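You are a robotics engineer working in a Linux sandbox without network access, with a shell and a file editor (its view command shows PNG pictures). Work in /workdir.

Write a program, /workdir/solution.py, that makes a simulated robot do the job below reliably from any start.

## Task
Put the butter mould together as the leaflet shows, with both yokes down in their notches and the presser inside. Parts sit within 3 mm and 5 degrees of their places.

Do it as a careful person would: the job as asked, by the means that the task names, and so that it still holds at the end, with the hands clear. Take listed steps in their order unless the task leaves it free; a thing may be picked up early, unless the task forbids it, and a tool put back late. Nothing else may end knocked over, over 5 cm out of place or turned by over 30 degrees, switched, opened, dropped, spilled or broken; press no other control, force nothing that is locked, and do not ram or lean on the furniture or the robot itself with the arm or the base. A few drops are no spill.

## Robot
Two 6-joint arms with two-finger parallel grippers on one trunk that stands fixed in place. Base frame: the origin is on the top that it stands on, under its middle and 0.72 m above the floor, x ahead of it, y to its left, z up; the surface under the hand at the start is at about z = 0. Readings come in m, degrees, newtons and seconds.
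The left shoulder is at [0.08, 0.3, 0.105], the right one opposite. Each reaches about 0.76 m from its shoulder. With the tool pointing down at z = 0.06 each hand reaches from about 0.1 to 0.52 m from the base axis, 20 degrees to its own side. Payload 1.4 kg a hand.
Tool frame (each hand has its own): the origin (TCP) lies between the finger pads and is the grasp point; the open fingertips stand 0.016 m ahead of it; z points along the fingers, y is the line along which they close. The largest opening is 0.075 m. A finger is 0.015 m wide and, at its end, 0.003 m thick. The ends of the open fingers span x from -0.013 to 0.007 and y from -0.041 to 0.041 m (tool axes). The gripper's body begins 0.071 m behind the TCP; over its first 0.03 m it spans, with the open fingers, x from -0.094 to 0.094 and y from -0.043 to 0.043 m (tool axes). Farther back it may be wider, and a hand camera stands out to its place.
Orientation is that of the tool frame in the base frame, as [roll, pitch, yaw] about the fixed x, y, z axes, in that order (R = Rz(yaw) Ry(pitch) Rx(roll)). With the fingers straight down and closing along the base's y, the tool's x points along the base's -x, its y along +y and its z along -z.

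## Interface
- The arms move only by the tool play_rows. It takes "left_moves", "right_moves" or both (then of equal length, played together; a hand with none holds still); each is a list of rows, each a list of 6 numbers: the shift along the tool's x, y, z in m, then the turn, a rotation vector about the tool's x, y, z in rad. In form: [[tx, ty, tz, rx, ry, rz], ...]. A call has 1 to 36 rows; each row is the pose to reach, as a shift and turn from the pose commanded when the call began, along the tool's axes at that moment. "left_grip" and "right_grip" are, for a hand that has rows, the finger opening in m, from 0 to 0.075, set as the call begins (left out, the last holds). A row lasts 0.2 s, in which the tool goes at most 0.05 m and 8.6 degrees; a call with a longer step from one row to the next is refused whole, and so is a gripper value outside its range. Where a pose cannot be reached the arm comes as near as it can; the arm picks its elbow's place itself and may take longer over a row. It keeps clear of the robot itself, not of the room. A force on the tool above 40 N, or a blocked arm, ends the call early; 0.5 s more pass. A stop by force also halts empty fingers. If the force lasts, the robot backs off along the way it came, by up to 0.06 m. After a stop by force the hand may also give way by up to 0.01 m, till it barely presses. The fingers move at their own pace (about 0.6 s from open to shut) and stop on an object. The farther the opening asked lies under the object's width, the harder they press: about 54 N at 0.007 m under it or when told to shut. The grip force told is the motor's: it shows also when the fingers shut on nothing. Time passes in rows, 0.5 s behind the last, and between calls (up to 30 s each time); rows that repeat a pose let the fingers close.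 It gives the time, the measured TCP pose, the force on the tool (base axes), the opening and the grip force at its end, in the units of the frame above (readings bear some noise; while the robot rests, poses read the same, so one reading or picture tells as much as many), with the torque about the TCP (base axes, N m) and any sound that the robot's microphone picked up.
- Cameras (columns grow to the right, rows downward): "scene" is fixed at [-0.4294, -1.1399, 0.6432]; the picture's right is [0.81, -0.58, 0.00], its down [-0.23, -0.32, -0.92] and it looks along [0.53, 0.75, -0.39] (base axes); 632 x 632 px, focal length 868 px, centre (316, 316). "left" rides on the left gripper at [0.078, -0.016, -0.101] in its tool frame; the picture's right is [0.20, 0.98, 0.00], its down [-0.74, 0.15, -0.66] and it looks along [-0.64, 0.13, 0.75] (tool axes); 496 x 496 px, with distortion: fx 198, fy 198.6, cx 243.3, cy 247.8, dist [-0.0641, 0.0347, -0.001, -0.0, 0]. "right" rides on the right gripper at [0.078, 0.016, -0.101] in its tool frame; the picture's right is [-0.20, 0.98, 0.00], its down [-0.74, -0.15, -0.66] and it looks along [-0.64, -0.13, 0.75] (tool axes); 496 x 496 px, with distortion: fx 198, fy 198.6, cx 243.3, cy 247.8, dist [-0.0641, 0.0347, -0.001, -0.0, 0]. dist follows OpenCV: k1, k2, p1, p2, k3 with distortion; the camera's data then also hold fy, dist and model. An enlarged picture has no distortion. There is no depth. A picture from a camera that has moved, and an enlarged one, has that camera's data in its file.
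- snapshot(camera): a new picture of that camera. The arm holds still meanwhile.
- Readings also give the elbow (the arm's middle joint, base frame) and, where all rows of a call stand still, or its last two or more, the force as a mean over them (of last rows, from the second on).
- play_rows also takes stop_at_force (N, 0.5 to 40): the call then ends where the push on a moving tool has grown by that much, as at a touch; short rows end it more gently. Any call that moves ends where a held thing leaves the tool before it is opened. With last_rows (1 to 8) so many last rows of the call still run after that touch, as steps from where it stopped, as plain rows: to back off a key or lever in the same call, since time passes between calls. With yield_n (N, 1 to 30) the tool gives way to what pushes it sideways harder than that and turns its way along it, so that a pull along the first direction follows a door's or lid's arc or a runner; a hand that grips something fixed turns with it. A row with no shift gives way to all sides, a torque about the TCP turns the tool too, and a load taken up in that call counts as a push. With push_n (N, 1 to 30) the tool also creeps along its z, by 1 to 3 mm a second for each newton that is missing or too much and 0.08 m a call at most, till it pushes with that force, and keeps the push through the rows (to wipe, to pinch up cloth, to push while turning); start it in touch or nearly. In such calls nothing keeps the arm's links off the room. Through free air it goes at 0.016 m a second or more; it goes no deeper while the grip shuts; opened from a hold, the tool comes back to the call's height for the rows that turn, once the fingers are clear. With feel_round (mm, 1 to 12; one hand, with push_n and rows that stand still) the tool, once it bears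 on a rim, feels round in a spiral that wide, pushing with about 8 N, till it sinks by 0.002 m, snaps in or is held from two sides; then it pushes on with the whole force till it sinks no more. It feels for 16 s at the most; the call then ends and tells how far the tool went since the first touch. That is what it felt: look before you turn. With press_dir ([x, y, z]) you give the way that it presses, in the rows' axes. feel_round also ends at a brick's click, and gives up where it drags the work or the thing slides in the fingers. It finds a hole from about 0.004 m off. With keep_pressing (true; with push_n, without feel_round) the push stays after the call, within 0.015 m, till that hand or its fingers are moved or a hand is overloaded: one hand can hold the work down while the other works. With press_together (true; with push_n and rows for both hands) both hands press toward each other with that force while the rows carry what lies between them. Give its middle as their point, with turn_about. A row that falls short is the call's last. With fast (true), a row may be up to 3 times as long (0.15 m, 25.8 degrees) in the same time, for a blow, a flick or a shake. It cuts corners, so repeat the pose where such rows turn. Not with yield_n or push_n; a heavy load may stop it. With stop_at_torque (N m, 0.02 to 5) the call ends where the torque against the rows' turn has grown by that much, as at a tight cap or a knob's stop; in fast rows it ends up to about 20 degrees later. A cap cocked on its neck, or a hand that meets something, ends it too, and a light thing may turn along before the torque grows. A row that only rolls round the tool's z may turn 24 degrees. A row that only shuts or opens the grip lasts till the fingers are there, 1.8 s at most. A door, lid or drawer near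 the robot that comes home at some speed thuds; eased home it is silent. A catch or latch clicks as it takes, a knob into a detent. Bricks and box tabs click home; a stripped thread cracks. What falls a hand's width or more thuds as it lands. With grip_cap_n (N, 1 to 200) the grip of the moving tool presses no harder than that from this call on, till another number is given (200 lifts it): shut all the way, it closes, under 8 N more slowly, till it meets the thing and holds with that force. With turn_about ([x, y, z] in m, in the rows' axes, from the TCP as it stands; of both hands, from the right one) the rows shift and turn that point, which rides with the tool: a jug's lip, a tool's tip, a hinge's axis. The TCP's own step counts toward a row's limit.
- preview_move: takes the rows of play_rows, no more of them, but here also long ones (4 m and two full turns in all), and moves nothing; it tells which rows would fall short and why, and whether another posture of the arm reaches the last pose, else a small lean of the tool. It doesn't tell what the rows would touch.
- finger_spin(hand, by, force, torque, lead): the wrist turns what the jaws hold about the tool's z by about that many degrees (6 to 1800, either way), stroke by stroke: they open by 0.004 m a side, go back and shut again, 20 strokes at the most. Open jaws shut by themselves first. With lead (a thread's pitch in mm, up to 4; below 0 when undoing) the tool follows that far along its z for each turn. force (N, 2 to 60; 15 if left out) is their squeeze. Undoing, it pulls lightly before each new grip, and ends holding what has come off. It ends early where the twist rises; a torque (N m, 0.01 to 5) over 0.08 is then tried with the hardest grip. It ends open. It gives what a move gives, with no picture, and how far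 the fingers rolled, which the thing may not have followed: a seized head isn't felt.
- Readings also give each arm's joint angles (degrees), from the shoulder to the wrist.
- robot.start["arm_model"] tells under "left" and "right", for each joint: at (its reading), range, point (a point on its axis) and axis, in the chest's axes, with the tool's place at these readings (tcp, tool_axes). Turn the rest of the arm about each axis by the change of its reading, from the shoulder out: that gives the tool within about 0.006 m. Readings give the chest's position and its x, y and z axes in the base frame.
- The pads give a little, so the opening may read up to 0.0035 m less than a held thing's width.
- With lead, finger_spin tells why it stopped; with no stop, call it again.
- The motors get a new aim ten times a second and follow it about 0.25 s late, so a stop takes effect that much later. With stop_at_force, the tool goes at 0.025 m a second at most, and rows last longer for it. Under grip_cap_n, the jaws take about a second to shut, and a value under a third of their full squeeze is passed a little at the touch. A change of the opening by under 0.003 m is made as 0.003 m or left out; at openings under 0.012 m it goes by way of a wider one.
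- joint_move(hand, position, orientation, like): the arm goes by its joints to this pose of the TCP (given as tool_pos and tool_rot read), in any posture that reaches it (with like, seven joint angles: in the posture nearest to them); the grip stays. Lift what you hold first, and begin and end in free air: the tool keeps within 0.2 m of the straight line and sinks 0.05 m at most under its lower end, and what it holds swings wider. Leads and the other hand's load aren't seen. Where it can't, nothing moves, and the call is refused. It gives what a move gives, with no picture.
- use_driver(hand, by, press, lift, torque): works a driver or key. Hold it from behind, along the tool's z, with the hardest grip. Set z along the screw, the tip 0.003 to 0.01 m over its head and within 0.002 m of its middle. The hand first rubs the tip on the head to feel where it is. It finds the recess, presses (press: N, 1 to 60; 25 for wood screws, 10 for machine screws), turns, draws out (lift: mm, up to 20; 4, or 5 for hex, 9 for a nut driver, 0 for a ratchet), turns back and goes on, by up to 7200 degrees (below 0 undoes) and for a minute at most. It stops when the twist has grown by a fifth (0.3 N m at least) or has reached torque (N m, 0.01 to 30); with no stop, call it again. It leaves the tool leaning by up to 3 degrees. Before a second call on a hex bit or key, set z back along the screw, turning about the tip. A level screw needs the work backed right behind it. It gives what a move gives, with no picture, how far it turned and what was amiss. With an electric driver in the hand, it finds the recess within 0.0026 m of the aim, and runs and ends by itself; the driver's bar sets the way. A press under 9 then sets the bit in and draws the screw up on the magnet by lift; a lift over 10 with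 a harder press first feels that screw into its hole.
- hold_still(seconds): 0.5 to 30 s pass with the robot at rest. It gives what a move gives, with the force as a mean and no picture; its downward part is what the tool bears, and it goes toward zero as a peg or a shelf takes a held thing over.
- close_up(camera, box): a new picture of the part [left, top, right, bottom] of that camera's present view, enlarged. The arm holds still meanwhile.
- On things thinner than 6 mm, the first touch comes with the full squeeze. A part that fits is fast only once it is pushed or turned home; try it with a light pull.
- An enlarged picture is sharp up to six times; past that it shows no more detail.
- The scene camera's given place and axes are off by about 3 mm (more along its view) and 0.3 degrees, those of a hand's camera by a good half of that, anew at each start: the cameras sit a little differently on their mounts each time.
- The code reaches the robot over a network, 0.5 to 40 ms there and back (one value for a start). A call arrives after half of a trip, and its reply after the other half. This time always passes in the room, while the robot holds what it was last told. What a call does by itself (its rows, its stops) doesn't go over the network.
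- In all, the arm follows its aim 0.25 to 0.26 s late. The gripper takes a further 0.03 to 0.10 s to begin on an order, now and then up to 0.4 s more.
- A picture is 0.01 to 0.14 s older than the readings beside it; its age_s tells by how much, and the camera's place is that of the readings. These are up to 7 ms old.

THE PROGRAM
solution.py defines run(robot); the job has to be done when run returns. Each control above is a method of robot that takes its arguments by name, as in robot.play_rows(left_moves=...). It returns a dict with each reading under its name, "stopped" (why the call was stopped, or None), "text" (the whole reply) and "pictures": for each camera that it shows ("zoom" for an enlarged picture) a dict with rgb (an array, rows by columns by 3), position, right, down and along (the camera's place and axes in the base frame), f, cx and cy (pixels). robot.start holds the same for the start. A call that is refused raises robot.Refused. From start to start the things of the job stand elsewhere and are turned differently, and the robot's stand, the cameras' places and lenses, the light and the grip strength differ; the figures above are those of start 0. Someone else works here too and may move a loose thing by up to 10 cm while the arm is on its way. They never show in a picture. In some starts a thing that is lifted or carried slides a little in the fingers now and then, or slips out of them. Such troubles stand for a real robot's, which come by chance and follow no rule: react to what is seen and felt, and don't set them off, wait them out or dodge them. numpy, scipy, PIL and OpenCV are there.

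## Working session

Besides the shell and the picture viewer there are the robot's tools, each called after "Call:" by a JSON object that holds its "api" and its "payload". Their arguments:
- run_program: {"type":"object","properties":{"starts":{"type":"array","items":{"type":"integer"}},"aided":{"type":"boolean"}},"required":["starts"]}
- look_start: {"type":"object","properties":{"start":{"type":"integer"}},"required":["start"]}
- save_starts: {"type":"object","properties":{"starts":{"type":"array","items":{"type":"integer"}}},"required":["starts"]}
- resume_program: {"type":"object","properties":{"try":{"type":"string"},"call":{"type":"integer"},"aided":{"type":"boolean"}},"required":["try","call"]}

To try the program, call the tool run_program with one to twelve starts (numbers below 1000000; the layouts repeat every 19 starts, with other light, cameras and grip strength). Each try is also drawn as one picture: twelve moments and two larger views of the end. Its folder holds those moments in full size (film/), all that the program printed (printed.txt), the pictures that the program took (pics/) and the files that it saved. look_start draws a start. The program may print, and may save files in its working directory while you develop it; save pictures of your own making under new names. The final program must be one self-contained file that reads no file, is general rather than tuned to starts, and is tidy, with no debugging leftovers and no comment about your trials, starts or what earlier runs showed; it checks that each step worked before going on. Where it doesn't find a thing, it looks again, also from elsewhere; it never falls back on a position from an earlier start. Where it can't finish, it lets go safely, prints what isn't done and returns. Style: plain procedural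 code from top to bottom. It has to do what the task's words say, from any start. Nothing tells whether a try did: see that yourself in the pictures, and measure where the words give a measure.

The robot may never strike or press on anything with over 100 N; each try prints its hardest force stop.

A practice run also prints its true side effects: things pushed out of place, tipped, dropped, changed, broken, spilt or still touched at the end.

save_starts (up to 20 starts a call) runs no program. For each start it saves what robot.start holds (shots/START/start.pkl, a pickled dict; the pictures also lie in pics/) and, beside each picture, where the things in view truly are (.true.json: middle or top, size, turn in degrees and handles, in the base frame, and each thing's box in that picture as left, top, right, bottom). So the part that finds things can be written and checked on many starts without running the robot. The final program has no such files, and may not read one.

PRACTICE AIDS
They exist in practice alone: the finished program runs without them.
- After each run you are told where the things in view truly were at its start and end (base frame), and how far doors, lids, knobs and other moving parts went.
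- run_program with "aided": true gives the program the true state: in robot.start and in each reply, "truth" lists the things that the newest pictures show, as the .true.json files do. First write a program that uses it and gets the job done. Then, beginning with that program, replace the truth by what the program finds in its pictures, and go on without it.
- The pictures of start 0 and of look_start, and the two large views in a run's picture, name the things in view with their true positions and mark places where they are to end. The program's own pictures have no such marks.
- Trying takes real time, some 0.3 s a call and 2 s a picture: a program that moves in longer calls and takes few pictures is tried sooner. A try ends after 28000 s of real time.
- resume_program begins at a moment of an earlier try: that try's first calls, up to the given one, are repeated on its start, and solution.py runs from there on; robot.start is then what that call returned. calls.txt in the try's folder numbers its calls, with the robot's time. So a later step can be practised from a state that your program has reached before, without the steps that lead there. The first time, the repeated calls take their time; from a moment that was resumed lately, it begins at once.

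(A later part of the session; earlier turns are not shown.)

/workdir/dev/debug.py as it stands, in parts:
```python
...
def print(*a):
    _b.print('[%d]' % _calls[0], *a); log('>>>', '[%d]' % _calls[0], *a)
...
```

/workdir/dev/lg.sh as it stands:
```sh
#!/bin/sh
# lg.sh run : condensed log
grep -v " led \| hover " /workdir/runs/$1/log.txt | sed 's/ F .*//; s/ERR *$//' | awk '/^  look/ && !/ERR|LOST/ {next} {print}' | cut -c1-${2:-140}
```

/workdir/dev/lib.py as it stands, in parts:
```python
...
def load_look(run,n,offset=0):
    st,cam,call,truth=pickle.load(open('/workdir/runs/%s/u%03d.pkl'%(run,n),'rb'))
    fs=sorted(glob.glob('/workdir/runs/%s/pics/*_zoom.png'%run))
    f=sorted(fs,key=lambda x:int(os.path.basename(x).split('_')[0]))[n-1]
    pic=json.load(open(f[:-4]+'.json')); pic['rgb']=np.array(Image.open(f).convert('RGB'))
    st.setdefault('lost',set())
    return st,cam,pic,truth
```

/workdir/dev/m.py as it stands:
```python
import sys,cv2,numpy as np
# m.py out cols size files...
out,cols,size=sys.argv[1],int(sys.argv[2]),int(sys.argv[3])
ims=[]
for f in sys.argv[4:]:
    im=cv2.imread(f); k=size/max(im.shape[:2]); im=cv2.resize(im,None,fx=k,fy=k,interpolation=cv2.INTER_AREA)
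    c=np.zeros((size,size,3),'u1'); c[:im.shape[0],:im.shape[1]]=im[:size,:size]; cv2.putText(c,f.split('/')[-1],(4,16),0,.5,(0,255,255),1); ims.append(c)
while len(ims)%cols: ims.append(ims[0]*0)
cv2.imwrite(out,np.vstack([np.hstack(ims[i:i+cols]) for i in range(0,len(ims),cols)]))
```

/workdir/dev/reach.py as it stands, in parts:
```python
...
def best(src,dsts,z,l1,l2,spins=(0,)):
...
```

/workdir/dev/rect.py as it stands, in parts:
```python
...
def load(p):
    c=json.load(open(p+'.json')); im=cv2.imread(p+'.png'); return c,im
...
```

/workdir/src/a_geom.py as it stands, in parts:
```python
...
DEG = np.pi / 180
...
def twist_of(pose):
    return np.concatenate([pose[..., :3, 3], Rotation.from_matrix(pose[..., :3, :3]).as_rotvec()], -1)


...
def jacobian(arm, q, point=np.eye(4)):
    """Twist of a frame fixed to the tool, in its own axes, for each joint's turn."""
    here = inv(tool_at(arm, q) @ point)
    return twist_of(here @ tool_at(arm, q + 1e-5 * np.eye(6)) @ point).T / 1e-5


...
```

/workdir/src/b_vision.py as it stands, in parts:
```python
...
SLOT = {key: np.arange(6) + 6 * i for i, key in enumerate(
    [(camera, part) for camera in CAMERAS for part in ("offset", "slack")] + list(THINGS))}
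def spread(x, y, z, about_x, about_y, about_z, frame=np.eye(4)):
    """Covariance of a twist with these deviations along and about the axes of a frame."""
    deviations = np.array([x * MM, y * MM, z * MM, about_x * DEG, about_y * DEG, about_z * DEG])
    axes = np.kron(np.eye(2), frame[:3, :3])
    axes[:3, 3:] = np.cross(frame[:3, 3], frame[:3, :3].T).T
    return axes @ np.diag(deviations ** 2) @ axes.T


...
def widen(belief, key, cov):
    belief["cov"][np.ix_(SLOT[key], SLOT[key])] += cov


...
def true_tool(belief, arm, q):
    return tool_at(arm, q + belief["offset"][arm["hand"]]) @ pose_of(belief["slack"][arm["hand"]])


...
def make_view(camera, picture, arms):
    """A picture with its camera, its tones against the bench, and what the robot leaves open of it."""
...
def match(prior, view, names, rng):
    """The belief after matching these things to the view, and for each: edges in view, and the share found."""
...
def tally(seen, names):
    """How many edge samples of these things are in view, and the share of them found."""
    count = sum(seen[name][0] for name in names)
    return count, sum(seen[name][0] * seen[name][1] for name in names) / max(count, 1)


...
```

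View /workdir/dev/a.png

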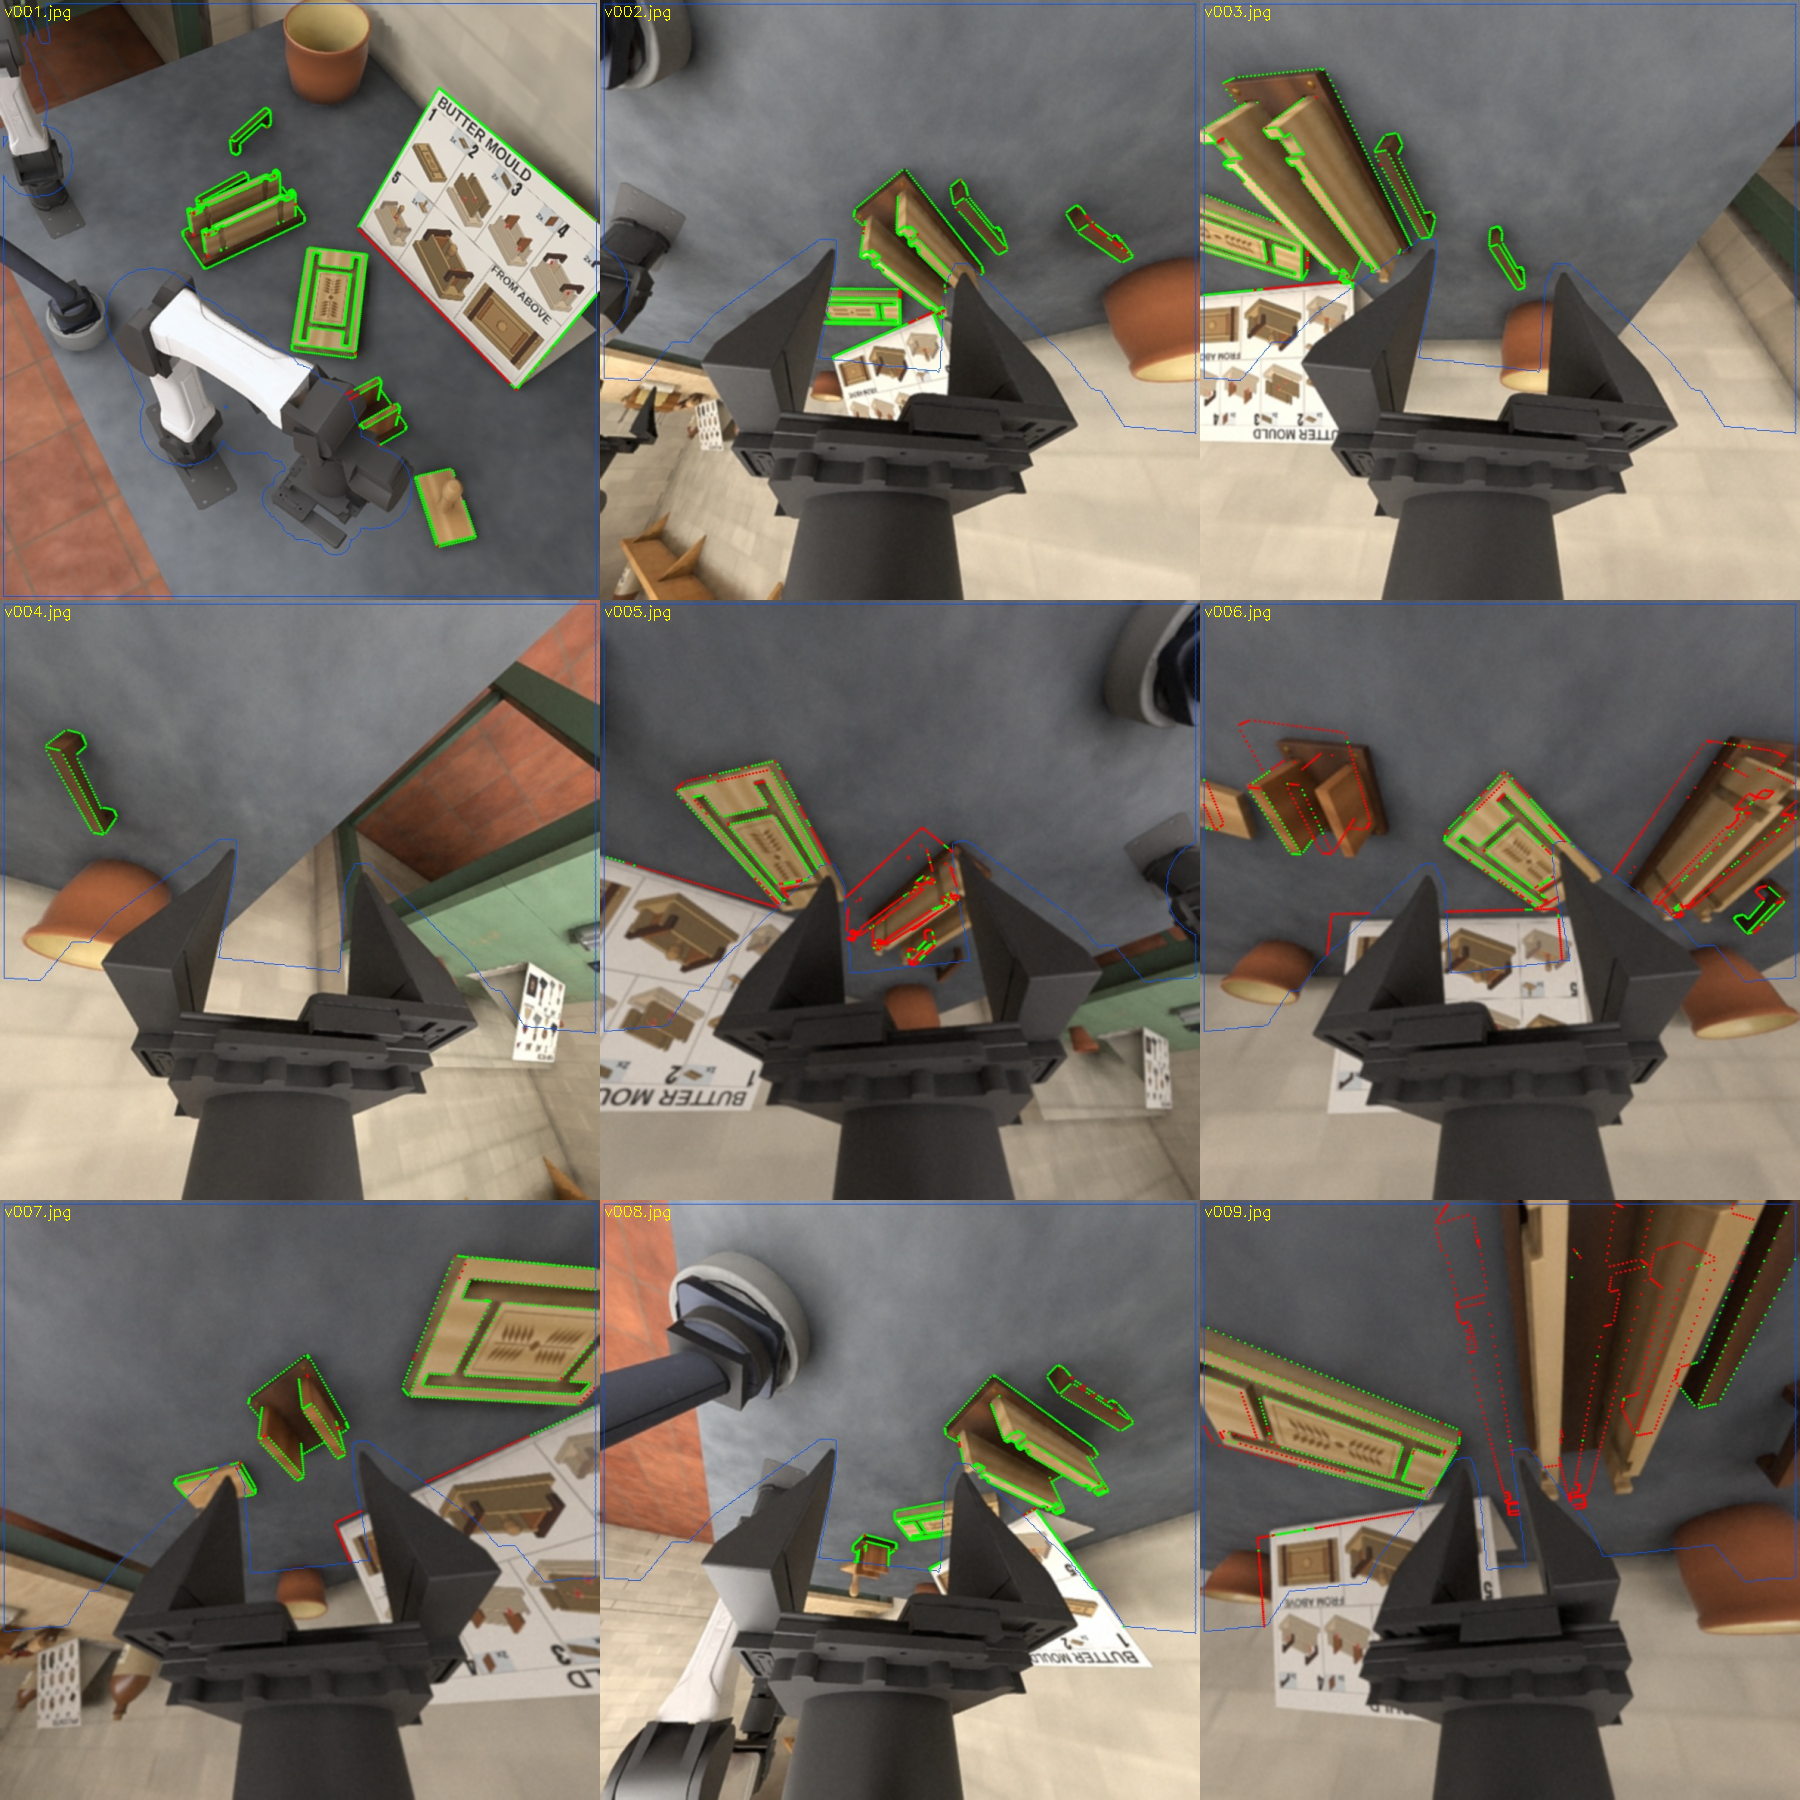

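```bash
cd /workdir && cat > dev/t_lock.py <<'E'
import sys; sys.path.insert(0,'dev')
exec(open('dev/lib.py').read())
run=sys.argv[1]; n=int(sys.argv[2])
st,cam,pic,truth=load_look(run,n)
view=make_view(cam,pic,st['arms']); prior=st['belief']; names=list(prior['pose']); arm=view['arms'][cam]
for seed in range(12):
    rng=np.random.default_rng(seed); t=time.time()
    b,seen=match(prior,view,names,rng)
    d=twist_of(inv(true_tool(prior,arm,arm['q']))@true_tool(b,arm,arm['q']))
    print(seed,'%.2f'%tally(seen,names)[1],(d*[1e3,1e3,1e3,57,57,57]).round(1),'%.1fs'%(time.time()-t))
E
python3 dev/t_lock.py 017_start6 5; python3 dev/t_lock.py 017_start6 7 | head -3; nproc
```

```text
0 0.22 [-6.1 -3.6 -1.5  1.1 -0.  -1.9] 0.3s
1 0.59 [12.1 -8.6  2.3  1.9  4.9  1.3] 0.3s
2 0.23 [-4.9 -3.1 -3.1 -2.6  1.5 -2.4] 0.3s
3 0.87 [  2.  -20.4   6.8   0.5   5.6  -0.1] 0.3s
4 0.59 [12.2 -8.2  1.9  2.   5.   1.3] 0.3s
5 0.58 [ 12.3 -13.2  -1.5   1.1   5.4   0.8] 0.3s
6 0.59 [12.2 -7.1 -1.8  1.7  5.4  1.6] 0.3s
7 0.53 [  9.1 -10.6   4.6   2.    5.    0.8] 0.3s
8 0.24 [-1.1 -3.5 -6.6  0.5  0.2 -1.4] 0.3s
9 0.53 [  9.1 -10.4   4.8   2.    5.    0.9] 0.3s
10 0.24 [-2.  -3.2 -1.4 -2.3  1.  -3. ] 0.3s
11 0.26 [-7.4 -2.8 -4.  -2.5  1.9 -1.7] 0.3s
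0 0.51 [ 8.1 -3.8  2.9  0.3  0.4 -0.5] 0.2s
1 0.49 [ 8.3 -3.3  2.9  0.3  0.4 -0.5] 0.1s
2 0.50 [ 8.2 -3.5  2.8  0.3  0.5 -0.5] 0.2s
2
```

```bash
cd /workdir && dev/lg.sh 017_start3 170 | grep -v "^  look.*ERR *$" | head -90
```

```text
  (relocate 3.0s)
  (relocate 6.0s)
  (relocate 3.1s)
TAKE side 2 right call 18 [ 0.  0. 52.] [ 0.1  0.  -1. ]
  look 10 c28 right base:284/0.96 side2:153/0.99   ERR side2[ 2 -1  1]
 fit side 2 call 30 right (1, 1) hold [ 0.7  0.4 50.8]
  look 11 c32 right base:372/0.94 side2:130/1.00   ERR side2[-1 -1 -1]
      end [-0.4  0.3 -0.2] [-0.  -0.2  0.3]
  base moved [5.  2.1] -0.2 q [ 37.  -3. 121.  53.  -3.  -4.]
TAKE side 1 left call 46 [ 0.  0. 52.] [ 0.3  0.  -1. ]
  look 20 c56 left base:93/0.92 side1:160/0.99   ERR side1[ 3 -1  0]
STAND side 1 call 58
  look 21 c60 left base:84/0.93 side1:160/0.99   ERR side1[-2  1 -1]
TAKE side 1 right call 70 [ 0.  0. 52.] [-0.1  0.  -1. ]
 fit side 1 call 82 right (1, 1) hold [-2.  -0.5 53.3]
      end [ 0.2  0.1 -0.5] [-0.4  0.1  0.2]
  base moved [-3.1 -0.8] -0.7 q [ 21.  -1. 118.  54.  -5. -19.]
TAKE end 1 right call 98 [ 0.  0. 54.] [ 0.3  0.  -1. ]
 fit end 1 call 110 right (1, 1) hold [-1.3  0.6 53.1]
  look 37 c112 right base:208/0.92 end1:53/0.89   ERR end1[ 1 -2  0]
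  look 38 c113 scene base:299/0.88 end1:68/0.85   ERR end1[ 1 -2 -1]
  look 39 c118 right base:248/0.98 end1:40/0.75   ERR end1[ 3 -1 -1]
  look 40 c119 scene base:269/0.86   ERR end1[ 3 -1 -1]
      leans 0.0 0.3
  look 41 c125 right base:168/0.99   ERR end1[ 2  0 -1]
  look 42 c126 scene base:232/0.86 side2:138/0.57   ERR end1[ 2  0 -1]
      end [ 2.3 -0.9 -1. ] [ 0.2 -0.2 -0.4]
  base moved [0.1 0.3] -0.2 q [ 30.   7. 110.  60.  13.  80.]
TAKE end 2 right call 131 [ 0.  0. 54.] [ 0.3  0.  -1. ]
 fit end 2 call 144 right (1, 1) hold [-0.   0.6 53.7]
  look 49 c147 scene base:298/0.85 end2:74/0.93   ERR end2[ 1 -2 -2]
  look 50 c149 right base:270/0.67 end2:54/0.83   ERR end2[ 2  0 -1]
  look 51 c153 right base:224/0.97 end2:41/0.80   ERR side2-tilt3 end2[ 2  1 -1]
  look 52 c154 scene base:202/0.88 end2:25/0.80   ERR side2-tilt3
      leans -0.2 2.6
  look 53 c156 right base:215/0.98 end2:39/0.82   ERR end2[ 1  0 -2]
      leans -0.4 0.3
  look 55 c162 right base:153/0.98   ERR end2[ 2  0 -1]
  look 56 c163 scene base:204/0.83 side2:137/0.36 LOST ['side 2'] 
      end [-1.7  0.6 -1.2] [-0.4  0.1  0.1]
  base moved [0.  0.1] -0.0 q [ 24. -21. 133.  62.  13.  73.]
TAKE yoke 1 right call 168 [ 0.   0.  44.4] [ 0.1 -0.  -1. ]
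  look 61 c183 right base:43/0.98 yoke1:62/0.85   ERR yoke1[3 1 1]
 fit yoke 1 call 185 right (-1, 1) hold [ 1.7 -0.3 42.8]
  look 62 c187 right base:138/0.65 yoke1:62/0.61   ERR end1[ 0 -2 -1] yoke1[ 1 -1 -2]
  look 63 c188 scene base:197/0.84   ERR end1[ 0 -2 -1] yoke1[ 1 -1 -3]
  look 64 c194 right base:166/0.91 yoke1:52/0.75   ERR end1[ 1 -1  0] yoke1[ 1 -1 -2]
  look 65 c195 scene base:191/0.77 yoke1:28/0.89   ERR yoke1[ 4 -1 -1] end2[0 1 2]
      end [-4.5 -1.7 -4.2] [ 0.1  4.6 -0.1]
  base moved [-0.  -0.4] 0.3 q [ 42.  10. 101.  68.   6. -88.]
>>> [195] Setback: yoke 1 did not go home
 fit yoke 1 call 197 right (-1, 1) hold [ 1.  -0.4 43.1]
  look 66 c200 right base:263/0.89 siderack:82/0.43 yoke1:61/0.75   ERR end1[ 2 -1  0] yoke1[-2  2  1]
  look 67 c201 scene base:255/0.84 yoke1:43/0.77   ERR yoke1[-4  1 -6]
  look 68 c204 right base:261/0.90 siderack:104/0.57 yoke1:59/0.90   ERR end1[ 2 -1  0] yoke1[-3  0 -1]
  look 69 c206 right base:265/0.88 yoke1:58/0.88   ERR end1[ 2 -1  0] yoke1[-2  1  0]
  look 70 c211 right base:234/0.95 yoke1:53/0.98   ERR end1[ 2 -1 -3]
  look 71 c212 scene base:250/0.90 side2:122/0.40 end1:17/0.53 yoke1:66/0.67 LOST ['side 2']  ERR end1[ 2 -1 -3] yoke1[-2  0  0]
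      end [-1.1 -0.8 -0.4] [ 0.3 -0.2  0.2]
  base moved [-0.1 -0. ] -0.1 q [ 18.  15.  95.  72. -11.  68.]
  look 72 c216 right base:230/0.90 end1:21/0.57   ERR end1[ 2 -1 -2]
  look 73 c217 scene base:249/0.88   ERR end1[ 1 -2 -1]
TAKE yoke 2 left call 217 [ 0.   0.  44.5] [ 0.3  0.  -1. ]
  look 74 c220 left base:59/0.95 endrack:49/0.53   ERR end1[ 1 -2 -1]
  look 75 c223 left base:35/1.00 endrack:30/0.53   ERR end1[ 1 -2 -1]
  look 76 c231 left base:56/0.93 yoke2:70/0.83   ERR end1[ 1 -2 -1] yoke2[ 4  3 -1]
STAND yoke 2 call 233
  look 77 c235 left base:62/0.84 yoke2:70/0.87   ERR end1[ 1 -2 -1] yoke2[-3  2 -3]
  look 78 c241 left base:89/0.88   ERR end1[ 1 -2 -1]
  look 79 c242 scene base:77/0.82   ERR end1[ 1 -2 -1]
TAKE yoke 2 right call 244 [ 0.   0.  44.5] [-0.3  0.  -1. ]
  look 80 c247 right    ERR end1[ 1 -2 -1]
  look 81 c251 right    ERR end1[ 1 -2 -1]
  look 82 c256 right yoke2:73/0.93   ERR end1[ 1 -2 -1] yoke2[-1  3  0]
 fit yoke 2 call 258 right (-1, 1) hold [-3.3 -0.6 44.9]
  look 83 c261 right base:235/0.68 yoke2:73/0.88   ERR end1[ 1 -1  1] yoke2[-1  0 -2]
  look 86 c273 right base:175/0.99 yoke2:62/0.94   ERR end2[ 1  0 -2]
      end [2.3 1.1 0.1] [ 0.4 -0.3 -0.3]
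  base moved [-0.  -0.1] 0.2 q [ 20. -24. 127.  72.  12.  70.]
  look 89 c279 scene base:185/0.93   ERR end2[-1  3  3]
>>> [279] Setback: no grasp found for end 2
>>> [283] Setback: no grasp found for end 2
  look 92 c285 scene base:278/0.77   ERR end2[ 4 -4  3]
>>> [287] Setback: no grasp found for end 2
  look 94 c289 scene base:270/0.79   ERR end2[ 4 -4  2]
  look 95 c291 left base:141/0.62   ERR end2[ 4 -4  2]
>>> [291] Setback: no grasp found for end 2
  look 96 c293 scene base:270/0.78   ERR end2[ 4 -4  2]
  look 97 c295 left base:141/0.62   ERR end2[ 5 -4  2]
>>> [295] Setback: no grasp found for end 2
```

```bash
cd /workdir && dev/lg.sh 017_start2 170 | grep -v "^  look.*ERR *$" | head -90
```

```text
  (relocate 4.6s)
  look 1 c5 scene  LOST ['yoke 2'] 
TAKE side 2 right call 18 [ 0.  0. 52.] [ 0.4  0.  -0.9]
  look 10 c30 right base:162/0.93 side2:146/0.91   ERR side2[4 0 0]
 fit side 2 call 32 right (1, 1) hold [ 1.3 -1.6 51. ]
      end [-0.4 -0.5 -0.3] [-0.2 -0.   0.1]
  base moved [4.9 2.9] -0.3 q [ 31. -16. 133.  38.  -4. -11.]
TAKE side 1 left call 51 [ 0.  0. 52.] [ 0.1  0.  -1. ]
  look 20 c62 left side1:164/0.99   ERR side1[4 0 0]
STAND side 1 call 64
  look 21 c66 left base:64/0.94 side1:163/0.99   ERR side1[-3  1  2]
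TAKE side 1 right call 75 [ 0.  0. 52.] [-0.1  0.  -1. ]
  look 26 c87 right side1:163/0.99   ERR side1[-1  3  0]
 fit side 1 call 89 right (1, 1) hold [-0.4  1.4 51.1]
      end [-0.2  0.1 -0.3] [-0.6  0.1  0. ]
  base moved [-2.2 -1. ] -0.6 q [ 19.   4. 114.  53.  -2. -24.]
TAKE end 1 right call 106 [ 0.  0. 54.] [ 0.3  0.  -1. ]
  look 36 c116 right base:137/0.96 end1:56/0.77   ERR end1[-1 -2 -1] yoke2[5 3 0]
 fit end 1 call 118 right (1, 1) hold [ 0.5 -0.6 53.7]
  look 37 c120 right base:325/0.78 end1:54/0.80   ERR end1[ 2 -1 -3] yoke2[5 3 0]
  look 38 c121 scene base:297/0.90 end1:68/0.96   ERR end1[ 1 -1 -1]
  look 39 c126 right base:298/0.80 end1:53/0.81   ERR end1[ 2 -1 -1]
  look 40 c129 right base:224/0.86 end1:40/0.78   ERR side2-tilt6
  look 41 c130 scene base:247/0.84   ERR side2-tilt6
      leans -0.1 5.4
  look 42 c132 right base:245/0.94 end1:37/0.76   ERR yoke2[6 2 0]
      leans -0.4 0.4
  look 44 c138 right base:150/0.81   ERR end1[ 1  1 -2] yoke2[6 2 0]
  look 45 c139 scene base:229/0.86   ERR end1[ 1  0 -2]
      end [-1.3  0.6 -1.6] [-0.1  0.  -0. ]
  base moved [0.4 0.5] -0.2 q [ 19. -17. 132.  57.  16.  64.]
TAKE end 2 right call 144 [ 0.  0. 54.] [ 0.3  0.  -1. ]
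  look 49 c149 right base:125/0.63   ERR yoke2[6 2 0]
  look 50 c154 right base:137/0.73 end2:55/0.95   ERR end2[-2 -2  0]
 fit end 2 call 156 right (1, 1) hold [-0.2 -1.2 54.1]
  look 51 c158 right base:203/0.69 end2:54/0.78   ERR yoke2[6 2 0]
  look 52 c159 scene base:292/0.84 end2:67/0.91   ERR yoke2[6 2 0] end2[ 2 -2 -1]
  look 53 c162 right base:237/0.84 end2:38/0.68   ERR side2-tilt2 end2[ 3 -1  1]
  look 54 c163 scene base:253/0.80   ERR side2-tilt2 end2[ 3 -1  2]
      leans -0.6 2.4
  look 55 c165 right base:229/0.89 end2:36/0.75   ERR end2[ 2 -1 -1]
  look 56 c166 scene base:244/0.76   ERR end2[ 3  0 -1]
      leans -0.7 0.9
  look 57 c171 right base:168/0.93   ERR yoke2[6 2 0] end2[ 3 -1 -1]
  look 58 c172 scene base:227/0.87 side2:138/0.59   ERR yoke2[6 2 0] end2[ 3 -1 -1]
      end [ 1.2 -0.8 -0.9] [-0.  -0.2  0.2]
  base moved [0.2 0.3] -0.2 q [ 29.   8. 108.  57.  17.  74.]
  look 59 c176 right base:236/0.91 endrack:22/0.55 end2:56/0.54   ERR yoke2[6 2 0] end2[ 2 -1  0]
  look 60 c177 scene base:242/0.86 side2:156/0.57   ERR yoke2[6 2 0] end2[ 2 -1  0]
TAKE yoke 1 right call 177 [ 0.   0.  44.4] [ 0.1 -0.  -1. ]
  look 61 c179 right base:129/0.78   ERR yoke2[6 2 0]
  look 62 c181 right base:96/0.82   ERR yoke2[6 2 0]
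  look 63 c186 right base:124/0.72 yoke1:65/0.80   ERR yoke2[6 2 0] yoke1[ 2  1 -1]
 fit yoke 1 call 188 right (-1, 1) hold [ 2.   0.8 45.7]
  look 64 c190 right base:98/0.90 siderack:72/0.54 yoke1:65/0.69   ERR end2[ 2 -1  2] yoke1[ 1 -2 -3]
  look 65 c191 scene base:210/0.86 yoke1:24/0.79   ERR end2[ 2 -1  2] yoke1[ 7 -1 -7]
  look 66 c193 right base:119/0.66 yoke1:73/0.68   ERR end2[ 2 -1  3] yoke1[ 7  2 -8]
  look 67 c195 right base:132/0.75 end2:39/0.54 yoke1:74/0.70   ERR end2[ 2 -1  3] yoke1[ 8  1 -8]
  settle [0.4 1.7 0.9] [ 0.5 -0.1 -0.2]
  look 68 c200 right base:160/0.61 yoke1:77/0.75   ERR end2[ 2 -1  3] yoke1[ 5  1 -8]
  look 69 c204 right base:185/0.99 yoke1:73/0.68   ERR side1-tilt2 end1[1 1 2] end2[2 0 2] yoke1[ 5  1 -7]
  look 70 c205 scene base:190/0.75 yoke1:24/1.00   ERR side1-tilt2 yoke2[6 2 0] end2[2 0 2] yoke1[ 5  1 -3]
      end [-0.5 -0.7 -1.8] [-0.9 -1.6  0.2]
  base moved [ 0.2 -0. ] 0.1 q [ 42.  10. 100.  68.  11. -91.]
  look 71 c209 right base:210/0.83 yoke1:82/0.59   ERR end1[-1  2  0] end2[2 1 3] yoke1[ 1 -2  1]
  look 72 c210 scene base:238/0.83 side2:141/0.58 end2:20/0.30   ERR end2[2 0 4] yoke1[ 0 -3  1]
>>> [210] Setback: no grasp found for end 2
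  look 73 c212 scene base:286/0.79   ERR yoke1[ 1 -3  0]
  look 74 c214 left base:138/0.78   ERR yoke2[6 1 0] yoke1[ 1 -3  0]
  look 75 c216 left base:102/0.78   ERR yoke2[7 2 0] yoke1[ 1 -3  0]
  look 76 c218 left    ERR yoke2[7 2 0] yoke1[ 1 -3  0]
  look 77 c221 right base:203/0.64   ERR end1[-2  2  4] yoke2[7 2 0] yoke1[ 1 -2  0]
TAKE end 1 right call 221 [ 0.  0. 54.] [ 0.1  0.  -1. ]
  look 78 c223 right base:212/0.78   ERR yoke2[6 2 0] yoke1[ 1 -2  0]
  look 79 c226 right base:183/0.84   ERR yoke2[6 2 0]
  look 80 c231 right base:217/0.87 end1:35/0.83   ERR end1[-3  1  0] yoke2[7 3 0]
 fit end 1 call 233 right (1, 1) hold [ 1.5 -3.3 55.2]
  look 81 c235 right base:257/0.71 end1:57/0.56   ERR end1[-4  1  0] yoke2[7 3 0] yoke1[ 2  0 -1]
  look 82 c236 scene base:281/0.86 end1:71/0.85 yoke1:101/0.32 LOST ['yoke 1']  ERR yoke2[7 3 0] yoke1[ 2  0 -1]
  look 83 c238 right base:254/0.55 end1:54/0.44   ERR end1[1 3 1] yoke2[7 3 0] yoke1[ 2  0 -1]
  look 84 c239 scene base:278/0.87 end1:68/0.87 yoke1:101/0.32 LOST ['yoke 1']  ERR end1[-1  2  2] yoke2[7 3 0] yoke1[ 2  0 -1]
  look 85 c242 right base:210/0.12 side1:81/0.32 side2:152/0.11 end1:43/0.67 end2:60/0.13 yoke1:100/0.11 LOST ['base', 'end 2', 'side 1', 'side 2', 'yoke 1']  ERR side1[1
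      leans 0.7 0.8
  look 87 c245 right base:232/0.83 end1:45/0.71 end2:102/0.04 LOST ['end 2']  ERR side1[ 0 -2 -1] end1[-1  2  1] yoke2[7 2 0] end2[-17  77   0] yoke1[ 4 -5 -4]
  look 88 c246 scene base:254/0.87 end2:106/0.06 LOST ['end 2']  ERR side1[ 0 -2 -1] yoke2[7 2 0] end2[-17  77   0] yoke1[ 2 -5 -3]
      leans 1.0 0.1
  look 89 c255 right base:215/0.89 end1:18/0.94 end2:66/0.09 LOST ['end 2']  ERR yoke2[8 4 0] end2[-16  79   0] yoke1[ 2 -4 -2]
  look 90 c256 scene base:242/0.87 end2:106/0.06 LOST ['end 2']  ERR yoke2[7 2 0] end2[-17  77   0] yoke1[ 2 -4 -2]
      end [ 0.5  0.8 11.1] [-0.7 -0.  26.3]
  base moved [-26.9 -28.9] -40.5 q [ 11. -16. 128.  63.   8.  72.]
```

```bash
cd /workdir && dev/lg.sh 017_start5 150 | grep -v "^  look.*ERR *$" | head -70
```

```text
  (relocate 7.4s)
  (relocate 4.6s)
  look 1 c5 scene  LOST ['yoke 2'] 
  look 2 c7 left base:546/0.90 LOST ['yoke 2'] 
  look 3 c9 left base:282/0.95 LOST ['yoke 2'] 
  look 4 c11 left  LOST ['yoke 2'] 
TAKE side 1 left call 23 [ 0.  0. 52.] [ 0.1  0.  -1. ]
  look 10 c25 left base:60/0.80   ERR presser[-8 -2  0]
  look 11 c28 left    ERR presser[-8 -2  0]
  look 12 c33 left base:46/0.78 side1:167/1.00   ERR side1[ 4 -3  0] presser[-8 -2  0]
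 fit side 1 call 35 left (1, 1) hold [-0.8 -1.6 51.7]
  look 13 c37 left base:269/0.99 side1:156/1.00   ERR yoke2[6 1 0] presser[-7 -2  0]
  look 14 c39 left base:270/0.96 side1:150/1.00   ERR yoke2[6 1 0] presser[-7 -2  0]
  look 15 c40 scene base:90/0.71 side1:55/0.73   ERR presser[-7 -2  0]
  settle [-0.9 -1.6  5.3] [-0.4  0.1 -0.1]
  look 16 c48 left base:236/0.99 side1:112/1.00   ERR yoke2[6 2 0] presser[-6 -1  0]
  look 17 c49 scene base:93/0.69 side1:59/0.53   ERR yoke2[6 2 0] presser[-7 -1  0]
      end [ 0.2 -0.  -0.9] [ 0.3  0.2 -0.1]
  base moved [4.3 4.4] -0.5 q [-46.   8. 111.  62.  -3. -62.]
  look 18 c53 left base:276/1.00   ERR yoke2[6 2 0] presser[-7 -1  0]
  look 19 c54 scene base:155/0.66 side1:59/0.59   ERR yoke2[6 2 0] presser[-7 -1  0]
TAKE side 2 left call 54 [ 0.  0. 52.] [ 0.  0. -1.]
  look 20 c56 left base:113/0.81   ERR yoke2[6 2 0] presser[-7 -2  0]
  look 21 c59 left base:68/0.87   ERR yoke2[6 2 0] presser[-7 -2  0]
  look 22 c64 left base:101/0.89 side2:187/0.90   ERR side2[ 4 -2  0] presser[-8 -2  0]
 fit side 2 call 66 left (1, 1) hold [ 0.1 -1.4 51.9]
  look 23 c69 left base:306/0.99 side2:186/0.86   ERR yoke2[6 2 0] side2[-2  2  0] presser[-8 -2  0]
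  look 24 c71 left base:88/0.98 side2:169/0.71   ERR yoke2[6 2 0] side2[-2  2  0] presser[-8 -2  0]
  look 25 c72 scene base:132/0.62 side2:102/0.62 endrack:20/0.30   ERR yoke2[6 2 0] side2[-1  1 -2] presser[-8 -2  0]
  look 26 c78 left base:98/1.00 side2:142/0.79   ERR yoke2[6 1 0] side2[-2  3 -2] presser[-7 -2  0]
  look 27 c79 scene base:137/0.74 side1:101/0.59 side2:52/0.48 endrack:16/0.31   ERR yoke2[6 1 0] side2[-2  3 -1] presser[-7 -2  0]
      end [-1.8  1.4 -0.6] [-0.  -0.4 -0.2]
  base moved [-5.6 -0.5] 0.4 q [-63.  18.  99.  66.   2. 101.]
  look 28 c83 left base:172/0.99   ERR yoke2[6 1 0] presser[-7 -2  0]
  look 29 c84 scene base:128/0.72   ERR yoke2[6 1 0] presser[-7 -2  0]
TAKE end 2 right call 84 [ 0.  0. 54.] [ 0.3  0.  -1. ]
  look 30 c88 right    ERR yoke2[6 1 0] presser[-7 -3  0]
  look 31 c91 right    ERR yoke2[6 1 0] presser[-7 -3  0]
  look 32 c97 right end2:54/0.96   ERR yoke2[6 1 0] end2[-4 -3  0] presser[-7 -3  0]
 fit end 2 call 99 right (-1, 1) hold [-0.  -0.6 53.6]
  look 33 c101 right base:321/0.83 end2:54/0.76   ERR yoke2[7 2 0] presser[-8 -3  0]
  look 34 c102 scene base:193/0.76 end2:40/0.60   ERR yoke2[6 2 0] end2[-1 -1 -1] presser[-8 -3  0]
  look 35 c104 right base:329/0.83 end2:54/0.78   ERR yoke2[6 2 0] presser[-8 -3  0]
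  look 36 c106 right base:214/1.00 end2:42/0.57   ERR yoke2[7 2 0] side2-tilt6 presser[-8 -3  0]
  look 37 c107 scene base:184/0.74 end2:26/0.69   ERR yoke2[7 2 0] side2-tilt6 presser[-8 -3  0]
      leans 0.1 5.6
  look 38 c109 right base:215/0.99 end2:41/0.66   ERR yoke2[7 2 0] side2-tilt5 presser[-8 -2  0]
  look 39 c110 scene base:179/0.71 end2:21/0.71   ERR yoke2[7 2 0] side2-tilt5 presser[-8 -3  0]
      leans -0.1 5.3
  look 40 c112 right base:259/0.92 siderack:102/0.60 end2:41/0.54   ERR yoke2[7 2 0] side2-tilt5 presser[-8 -3  0]
  look 41 c113 scene base:169/0.79 end2:22/0.73   ERR yoke2[7 2 0] side2-tilt4 presser[-8 -3  0]
      leans 0.2 4.7
  look 42 c115 right base:251/0.98 siderack:97/0.59 end2:37/0.49   ERR yoke2[7 2 0] presser[-8 -2  0]
  look 43 c116 scene base:127/0.72 end2:22/0.73   ERR yoke2[7 2 0] presser[-8 -3  0]
      leans -0.0 0.4
  look 44 c121 right base:168/0.98   ERR yoke2[7 2 0] end2[ 2  0 -1] presser[-8 -3  0]
  look 45 c122 scene base:99/0.75   ERR yoke2[7 2 0] end2[ 2  0 -1] presser[-8 -3  0]
      end [-0.2 -0.  -1.3] [-0.3  0.2 -0.1]
  base moved [-0.9 -0.2] -0.1 q [ 70.  10. 105.  48. -10. -39.]
  look 46 c126 right base:249/0.95   ERR yoke2[7 3 0] end2[-1  1  1] presser[-8 -3  0]
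  look 47 c127 scene base:160/0.79   ERR yoke2[7 3 0] presser[-8 -3  0]
TAKE end 1 right call 127 [ 0.  0. 54.] [ 0.3  0.  -1. ]
  look 48 c129 right base:64/0.98   ERR yoke2[7 3 0] presser[-8 -3  0]
  look 49 c131 right    ERR yoke2[7 3 0] presser[-8 -3  0]
  look 50 c137 right base:39/1.00 end1:54/0.89   ERR end1[-3 -3  0] yoke2[7 3 0] end2[-1  2  1] presser[-8 -3  0]
 fit end 1 call 139 right (-1, 1) hold [-0.6 -0.2 54.2]
  look 51 c141 right base:172/0.74 side1:169/0.55 end1:54/0.75   ERR end1[ 0 -3  0] yoke2[6 3 0] end2[-1  2  1] presser[-8 -3  0]
  look 52 c142 scene base:162/0.76 end1:47/0.91   ERR end1[-1 -2 -1] yoke2[7 3 0] presser[-8 -3  0]
  look 53 c147 right base:155/0.79 end1:54/0.83   ERR yoke2[7 3 0] end2[0 2 1] presser[-8 -3  0]
  look 54 c150 right base:225/0.96 end1:40/0.72   ERR end1[-2 -1 -1] yoke2[7 2 0] end2[0 2 1] presser[-8 -4  0]
```

```bash
cd /workdir && python3 - <<'E'
import pickle
for n in range(63,71):
    s=pickle.load(open('/workdir/runs/017_start2/u%03d.pkl'%n,'rb'))
    print(n,s[1],[(t['centre'],t['yaw'],t['tilt']) for t in s[3] if 'yoke' in t['name']], s[0]['belief']['pose']['yoke 1'][:3,3].round(4))
E
python3 dev/m.py dev/a.png 3 640 runs/017_start2/v06[3-6].jpg runs/017_start2/v07[12].jpg
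```

```text
63 right [([0.168, 0.181, 0.019], 124.0, 0), ([0.349, -0.021, 0.056], -122.0, 1)] [-0.0048  0.0003  0.0446]
64 right [([0.168, 0.181, 0.019], 124.0, 0), ([0.341, -0.136, 0.127], -134.0, 9)] [-0.0076  0.0012  0.0451]
65 scene [([0.168, 0.181, 0.019], 124.0, 0), ([0.341, -0.136, 0.127], -134.0, 9)] [-0.0077  0.001   0.0458]
66 right [([0.168, 0.181, 0.019], 124.0, 0), ([0.338, -0.133, 0.136], -135.0, 4)] [0.0009 0.0006 0.05  ]
67 right [([0.168, 0.181, 0.019], 124.0, 0), ([0.339, -0.136, 0.133], -135.0, 5)] [0.0009 0.0006 0.0512]
68 right [([0.168, 0.181, 0.019], 124.0, 0), ([0.337, -0.135, 0.132], -135.0, 9)] [0.0008 0.0005 0.0525]
69 right [([0.168, 0.181, 0.019], 124.0, 0), ([0.353, -0.142, 0.076], -135.0, 1)] [-0.0037  0.0005  0.052 ]
70 scene [([0.168, 0.181, 0.019], 124.0, 0), ([0.353, -0.142, 0.076], -135.0, 1)] [-0.0053  0.0004  0.0519]
```

View /workdir/dev/a.png

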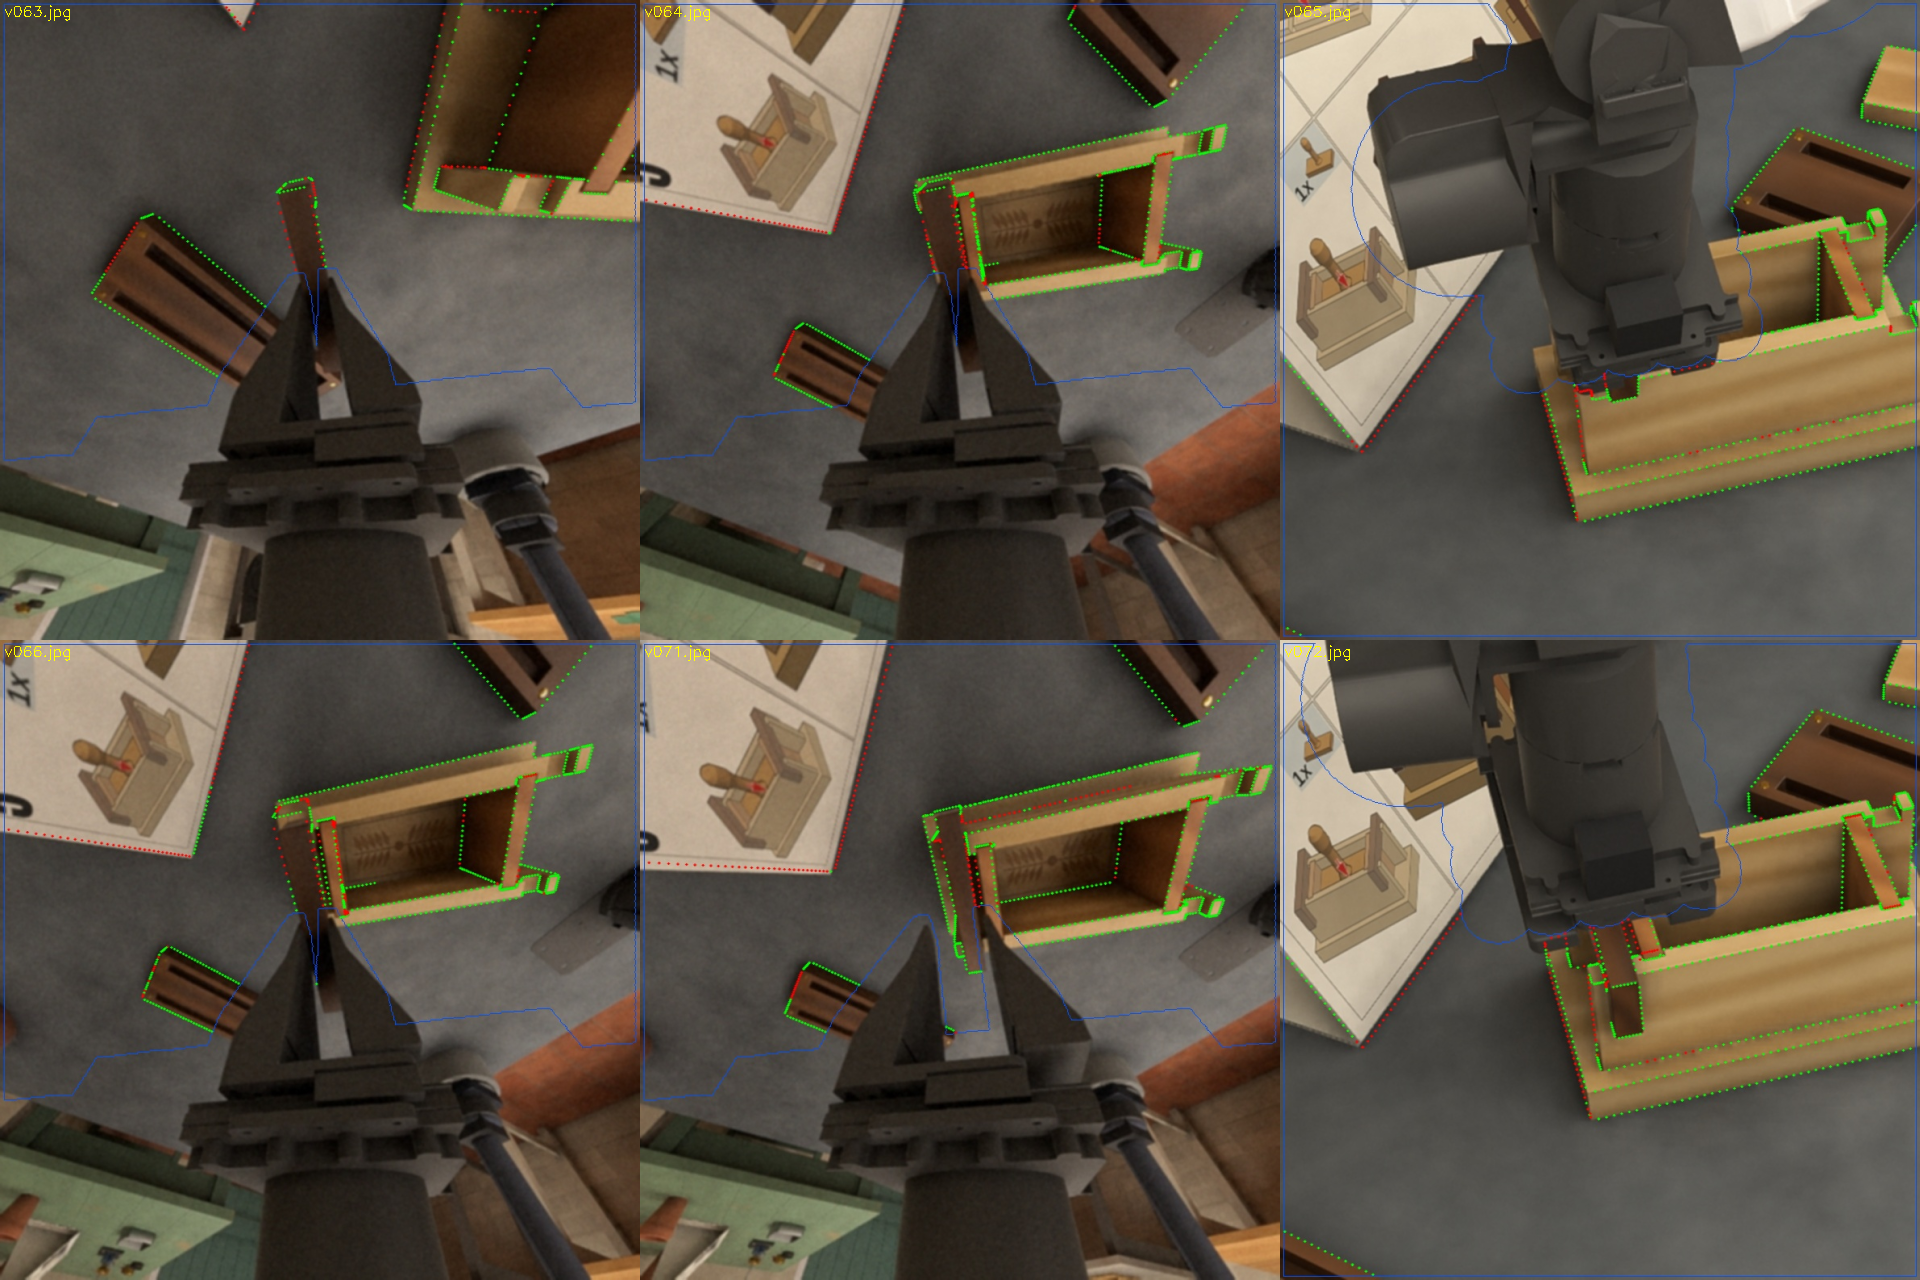

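```bash
cd /workdir && cat > dev/t_lock2.py <<'E'
import sys; sys.path.insert(0,'dev')
exec(open('dev/lib.py').read())
def lock(prior,view,names,rng,N=5):
    cam=view['camera']; best=None
    for k in range(N):
        start=copy.deepcopy(prior)
        if best: start['offset'][cam]=best[1]['offset'][cam].copy() if k%2 else start['offset'][cam]+rng.multivariate_normal(np.zeros(6),prior['cov'][np.ix_(SLOT[cam,'offset'],SLOT[cam,'offset'])])*.7
        b,seen=match(start,view,names,rng); s=tally(seen,names)[1]
        if not best or s>best[0]: best=s,b,k
        if s>.78: break
    return best
for run,n in (('017_start6',5),('017_start6',2),('017_start2',2),('017_start2',5),('017_start3',2),('017_start3',5),('017_start5',2),('017_start5',5)):
    st,cam,pic,truth=load_look(run,n)
    view=make_view(cam,pic,st['arms']); prior=st['belief']; names=list(prior['pose']); arm=view['arms'][cam]
    J=inv(jacobian(arm,arm['q'])); wide=copy.deepcopy(prior); widen(wide,(cam,'offset'),J@spread(8,8,8,2,2,2)@J.T)
    s0,ref,_=max((lock(wide,view,names,np.random.default_rng(i)) for i in range(3)),key=lambda x:x[0])
    T=true_tool(ref,arm,arm['q']); print(run,n,cam,'%.2f'%s0,(twist_of(inv(true_tool(prior,arm,arm['q']))@T)*[1e3,1e3,1e3,57,57,57]).round(1),np.degrees(ref['offset'][cam]).round(1))
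    out=[]
    for seed in range(10):
        rng=np.random.default_rng(seed); p=copy.deepcopy(wide)
        a,b=rng.normal(size=(2,3)); p['offset'][cam]=ref['offset'][cam]+J@np.r_[a/norm(a)*.022,b/norm(b)*7*DEG]
        s,bb,k=lock(p,view,names,rng,8); out.append('%.2f/%d'%(s,k))
    print('   ',*out)
E
time python3 dev/t_lock2.py
```

```text
017_start6 5 right 0.88 [  1.7 -23.5   6.6   0.3   5.6  -0.2] [-4.6  4.6 -2.7  3.6 -0.2 -4.8]
    0.90/0 0.89/0 0.86/0 0.90/0 0.88/0 0.89/0 0.87/0 0.88/0 0.90/0 0.88/0
017_start6 2 left 0.93 [-11.9  -6.7  -2.4  -1.5  -3.4   1.5] [-2.6 -0.5 -0.5 -2.4 -2.  -1. ]
    0.92/0 0.92/0 0.92/0 0.92/0 0.92/0 0.92/0 0.92/0 0.92/0 0.92/0 0.93/0
017_start2 2 left 0.93 [  3.7 -14.6  -4.1  -1.   -3.4  -0.8] [-3.8 -3.6  2.4 -2.1 -1.9 -4.6]
    0.92/0 0.91/0 0.92/3 0.91/0 0.91/0 0.91/0 0.93/0 0.92/0 0.91/0 0.93/0
017_start2 5 right 0.87 [ 4.4 -2.5  2.9 -1.2  2.4 -0.7] [-1.1  1.2 -0.2  1.5 -1.3 -1.8]
    0.87/0 0.87/0 0.80/0 0.87/0 0.87/0 0.87/0 0.87/0 0.87/0 0.87/0 0.87/0
017_start3 2 left 0.94 [ 14.1 -13.7  -3.7   1.5  -0.7  -1.6] [-1.8 -3.5  2.9 -0.1  1.1 -3.3]
    0.93/0 0.94/0 0.94/0 0.94/0 0.93/0 0.94/0 0.94/0 0.94/0 0.94/0 0.94/0
017_start3 5 right 0.90 [5.7 4.  2.9 2.1 1.8 1.8] [1.9 0.4 0.5 0.9 2.3 3.7]
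    0.90/0 0.90/0 0.91/0 0.91/0 0.89/0 0.89/0 0.90/0 0.90/0 0.89/0 0.89/0
017_start5 2 left 0.90 [ -8.3 -13.2  -2.5  -2.   -3.4   1.3] [-4.4 -1.1  0.2 -2.4 -3.  -3. ]
    0.89/0 0.89/0 0.89/1 0.89/0 0.89/0 0.89/0 0.89/0 0.89/0 0.89/0 0.89/0
017_start5 5 right 0.93 [ 3.2 -5.2  2.4  1.7  1.8  6.2] [-1.1  0.9 -0.1  1.   1.4  5. ]
    0.93/0 0.93/0 0.93/0 0.93/0 0.93/0 0.93/0 0.93/0 0.93/0 0.93/0 0.93/0
real	0m32.591s
user	1m4.230s
sys	0m0.390s
```

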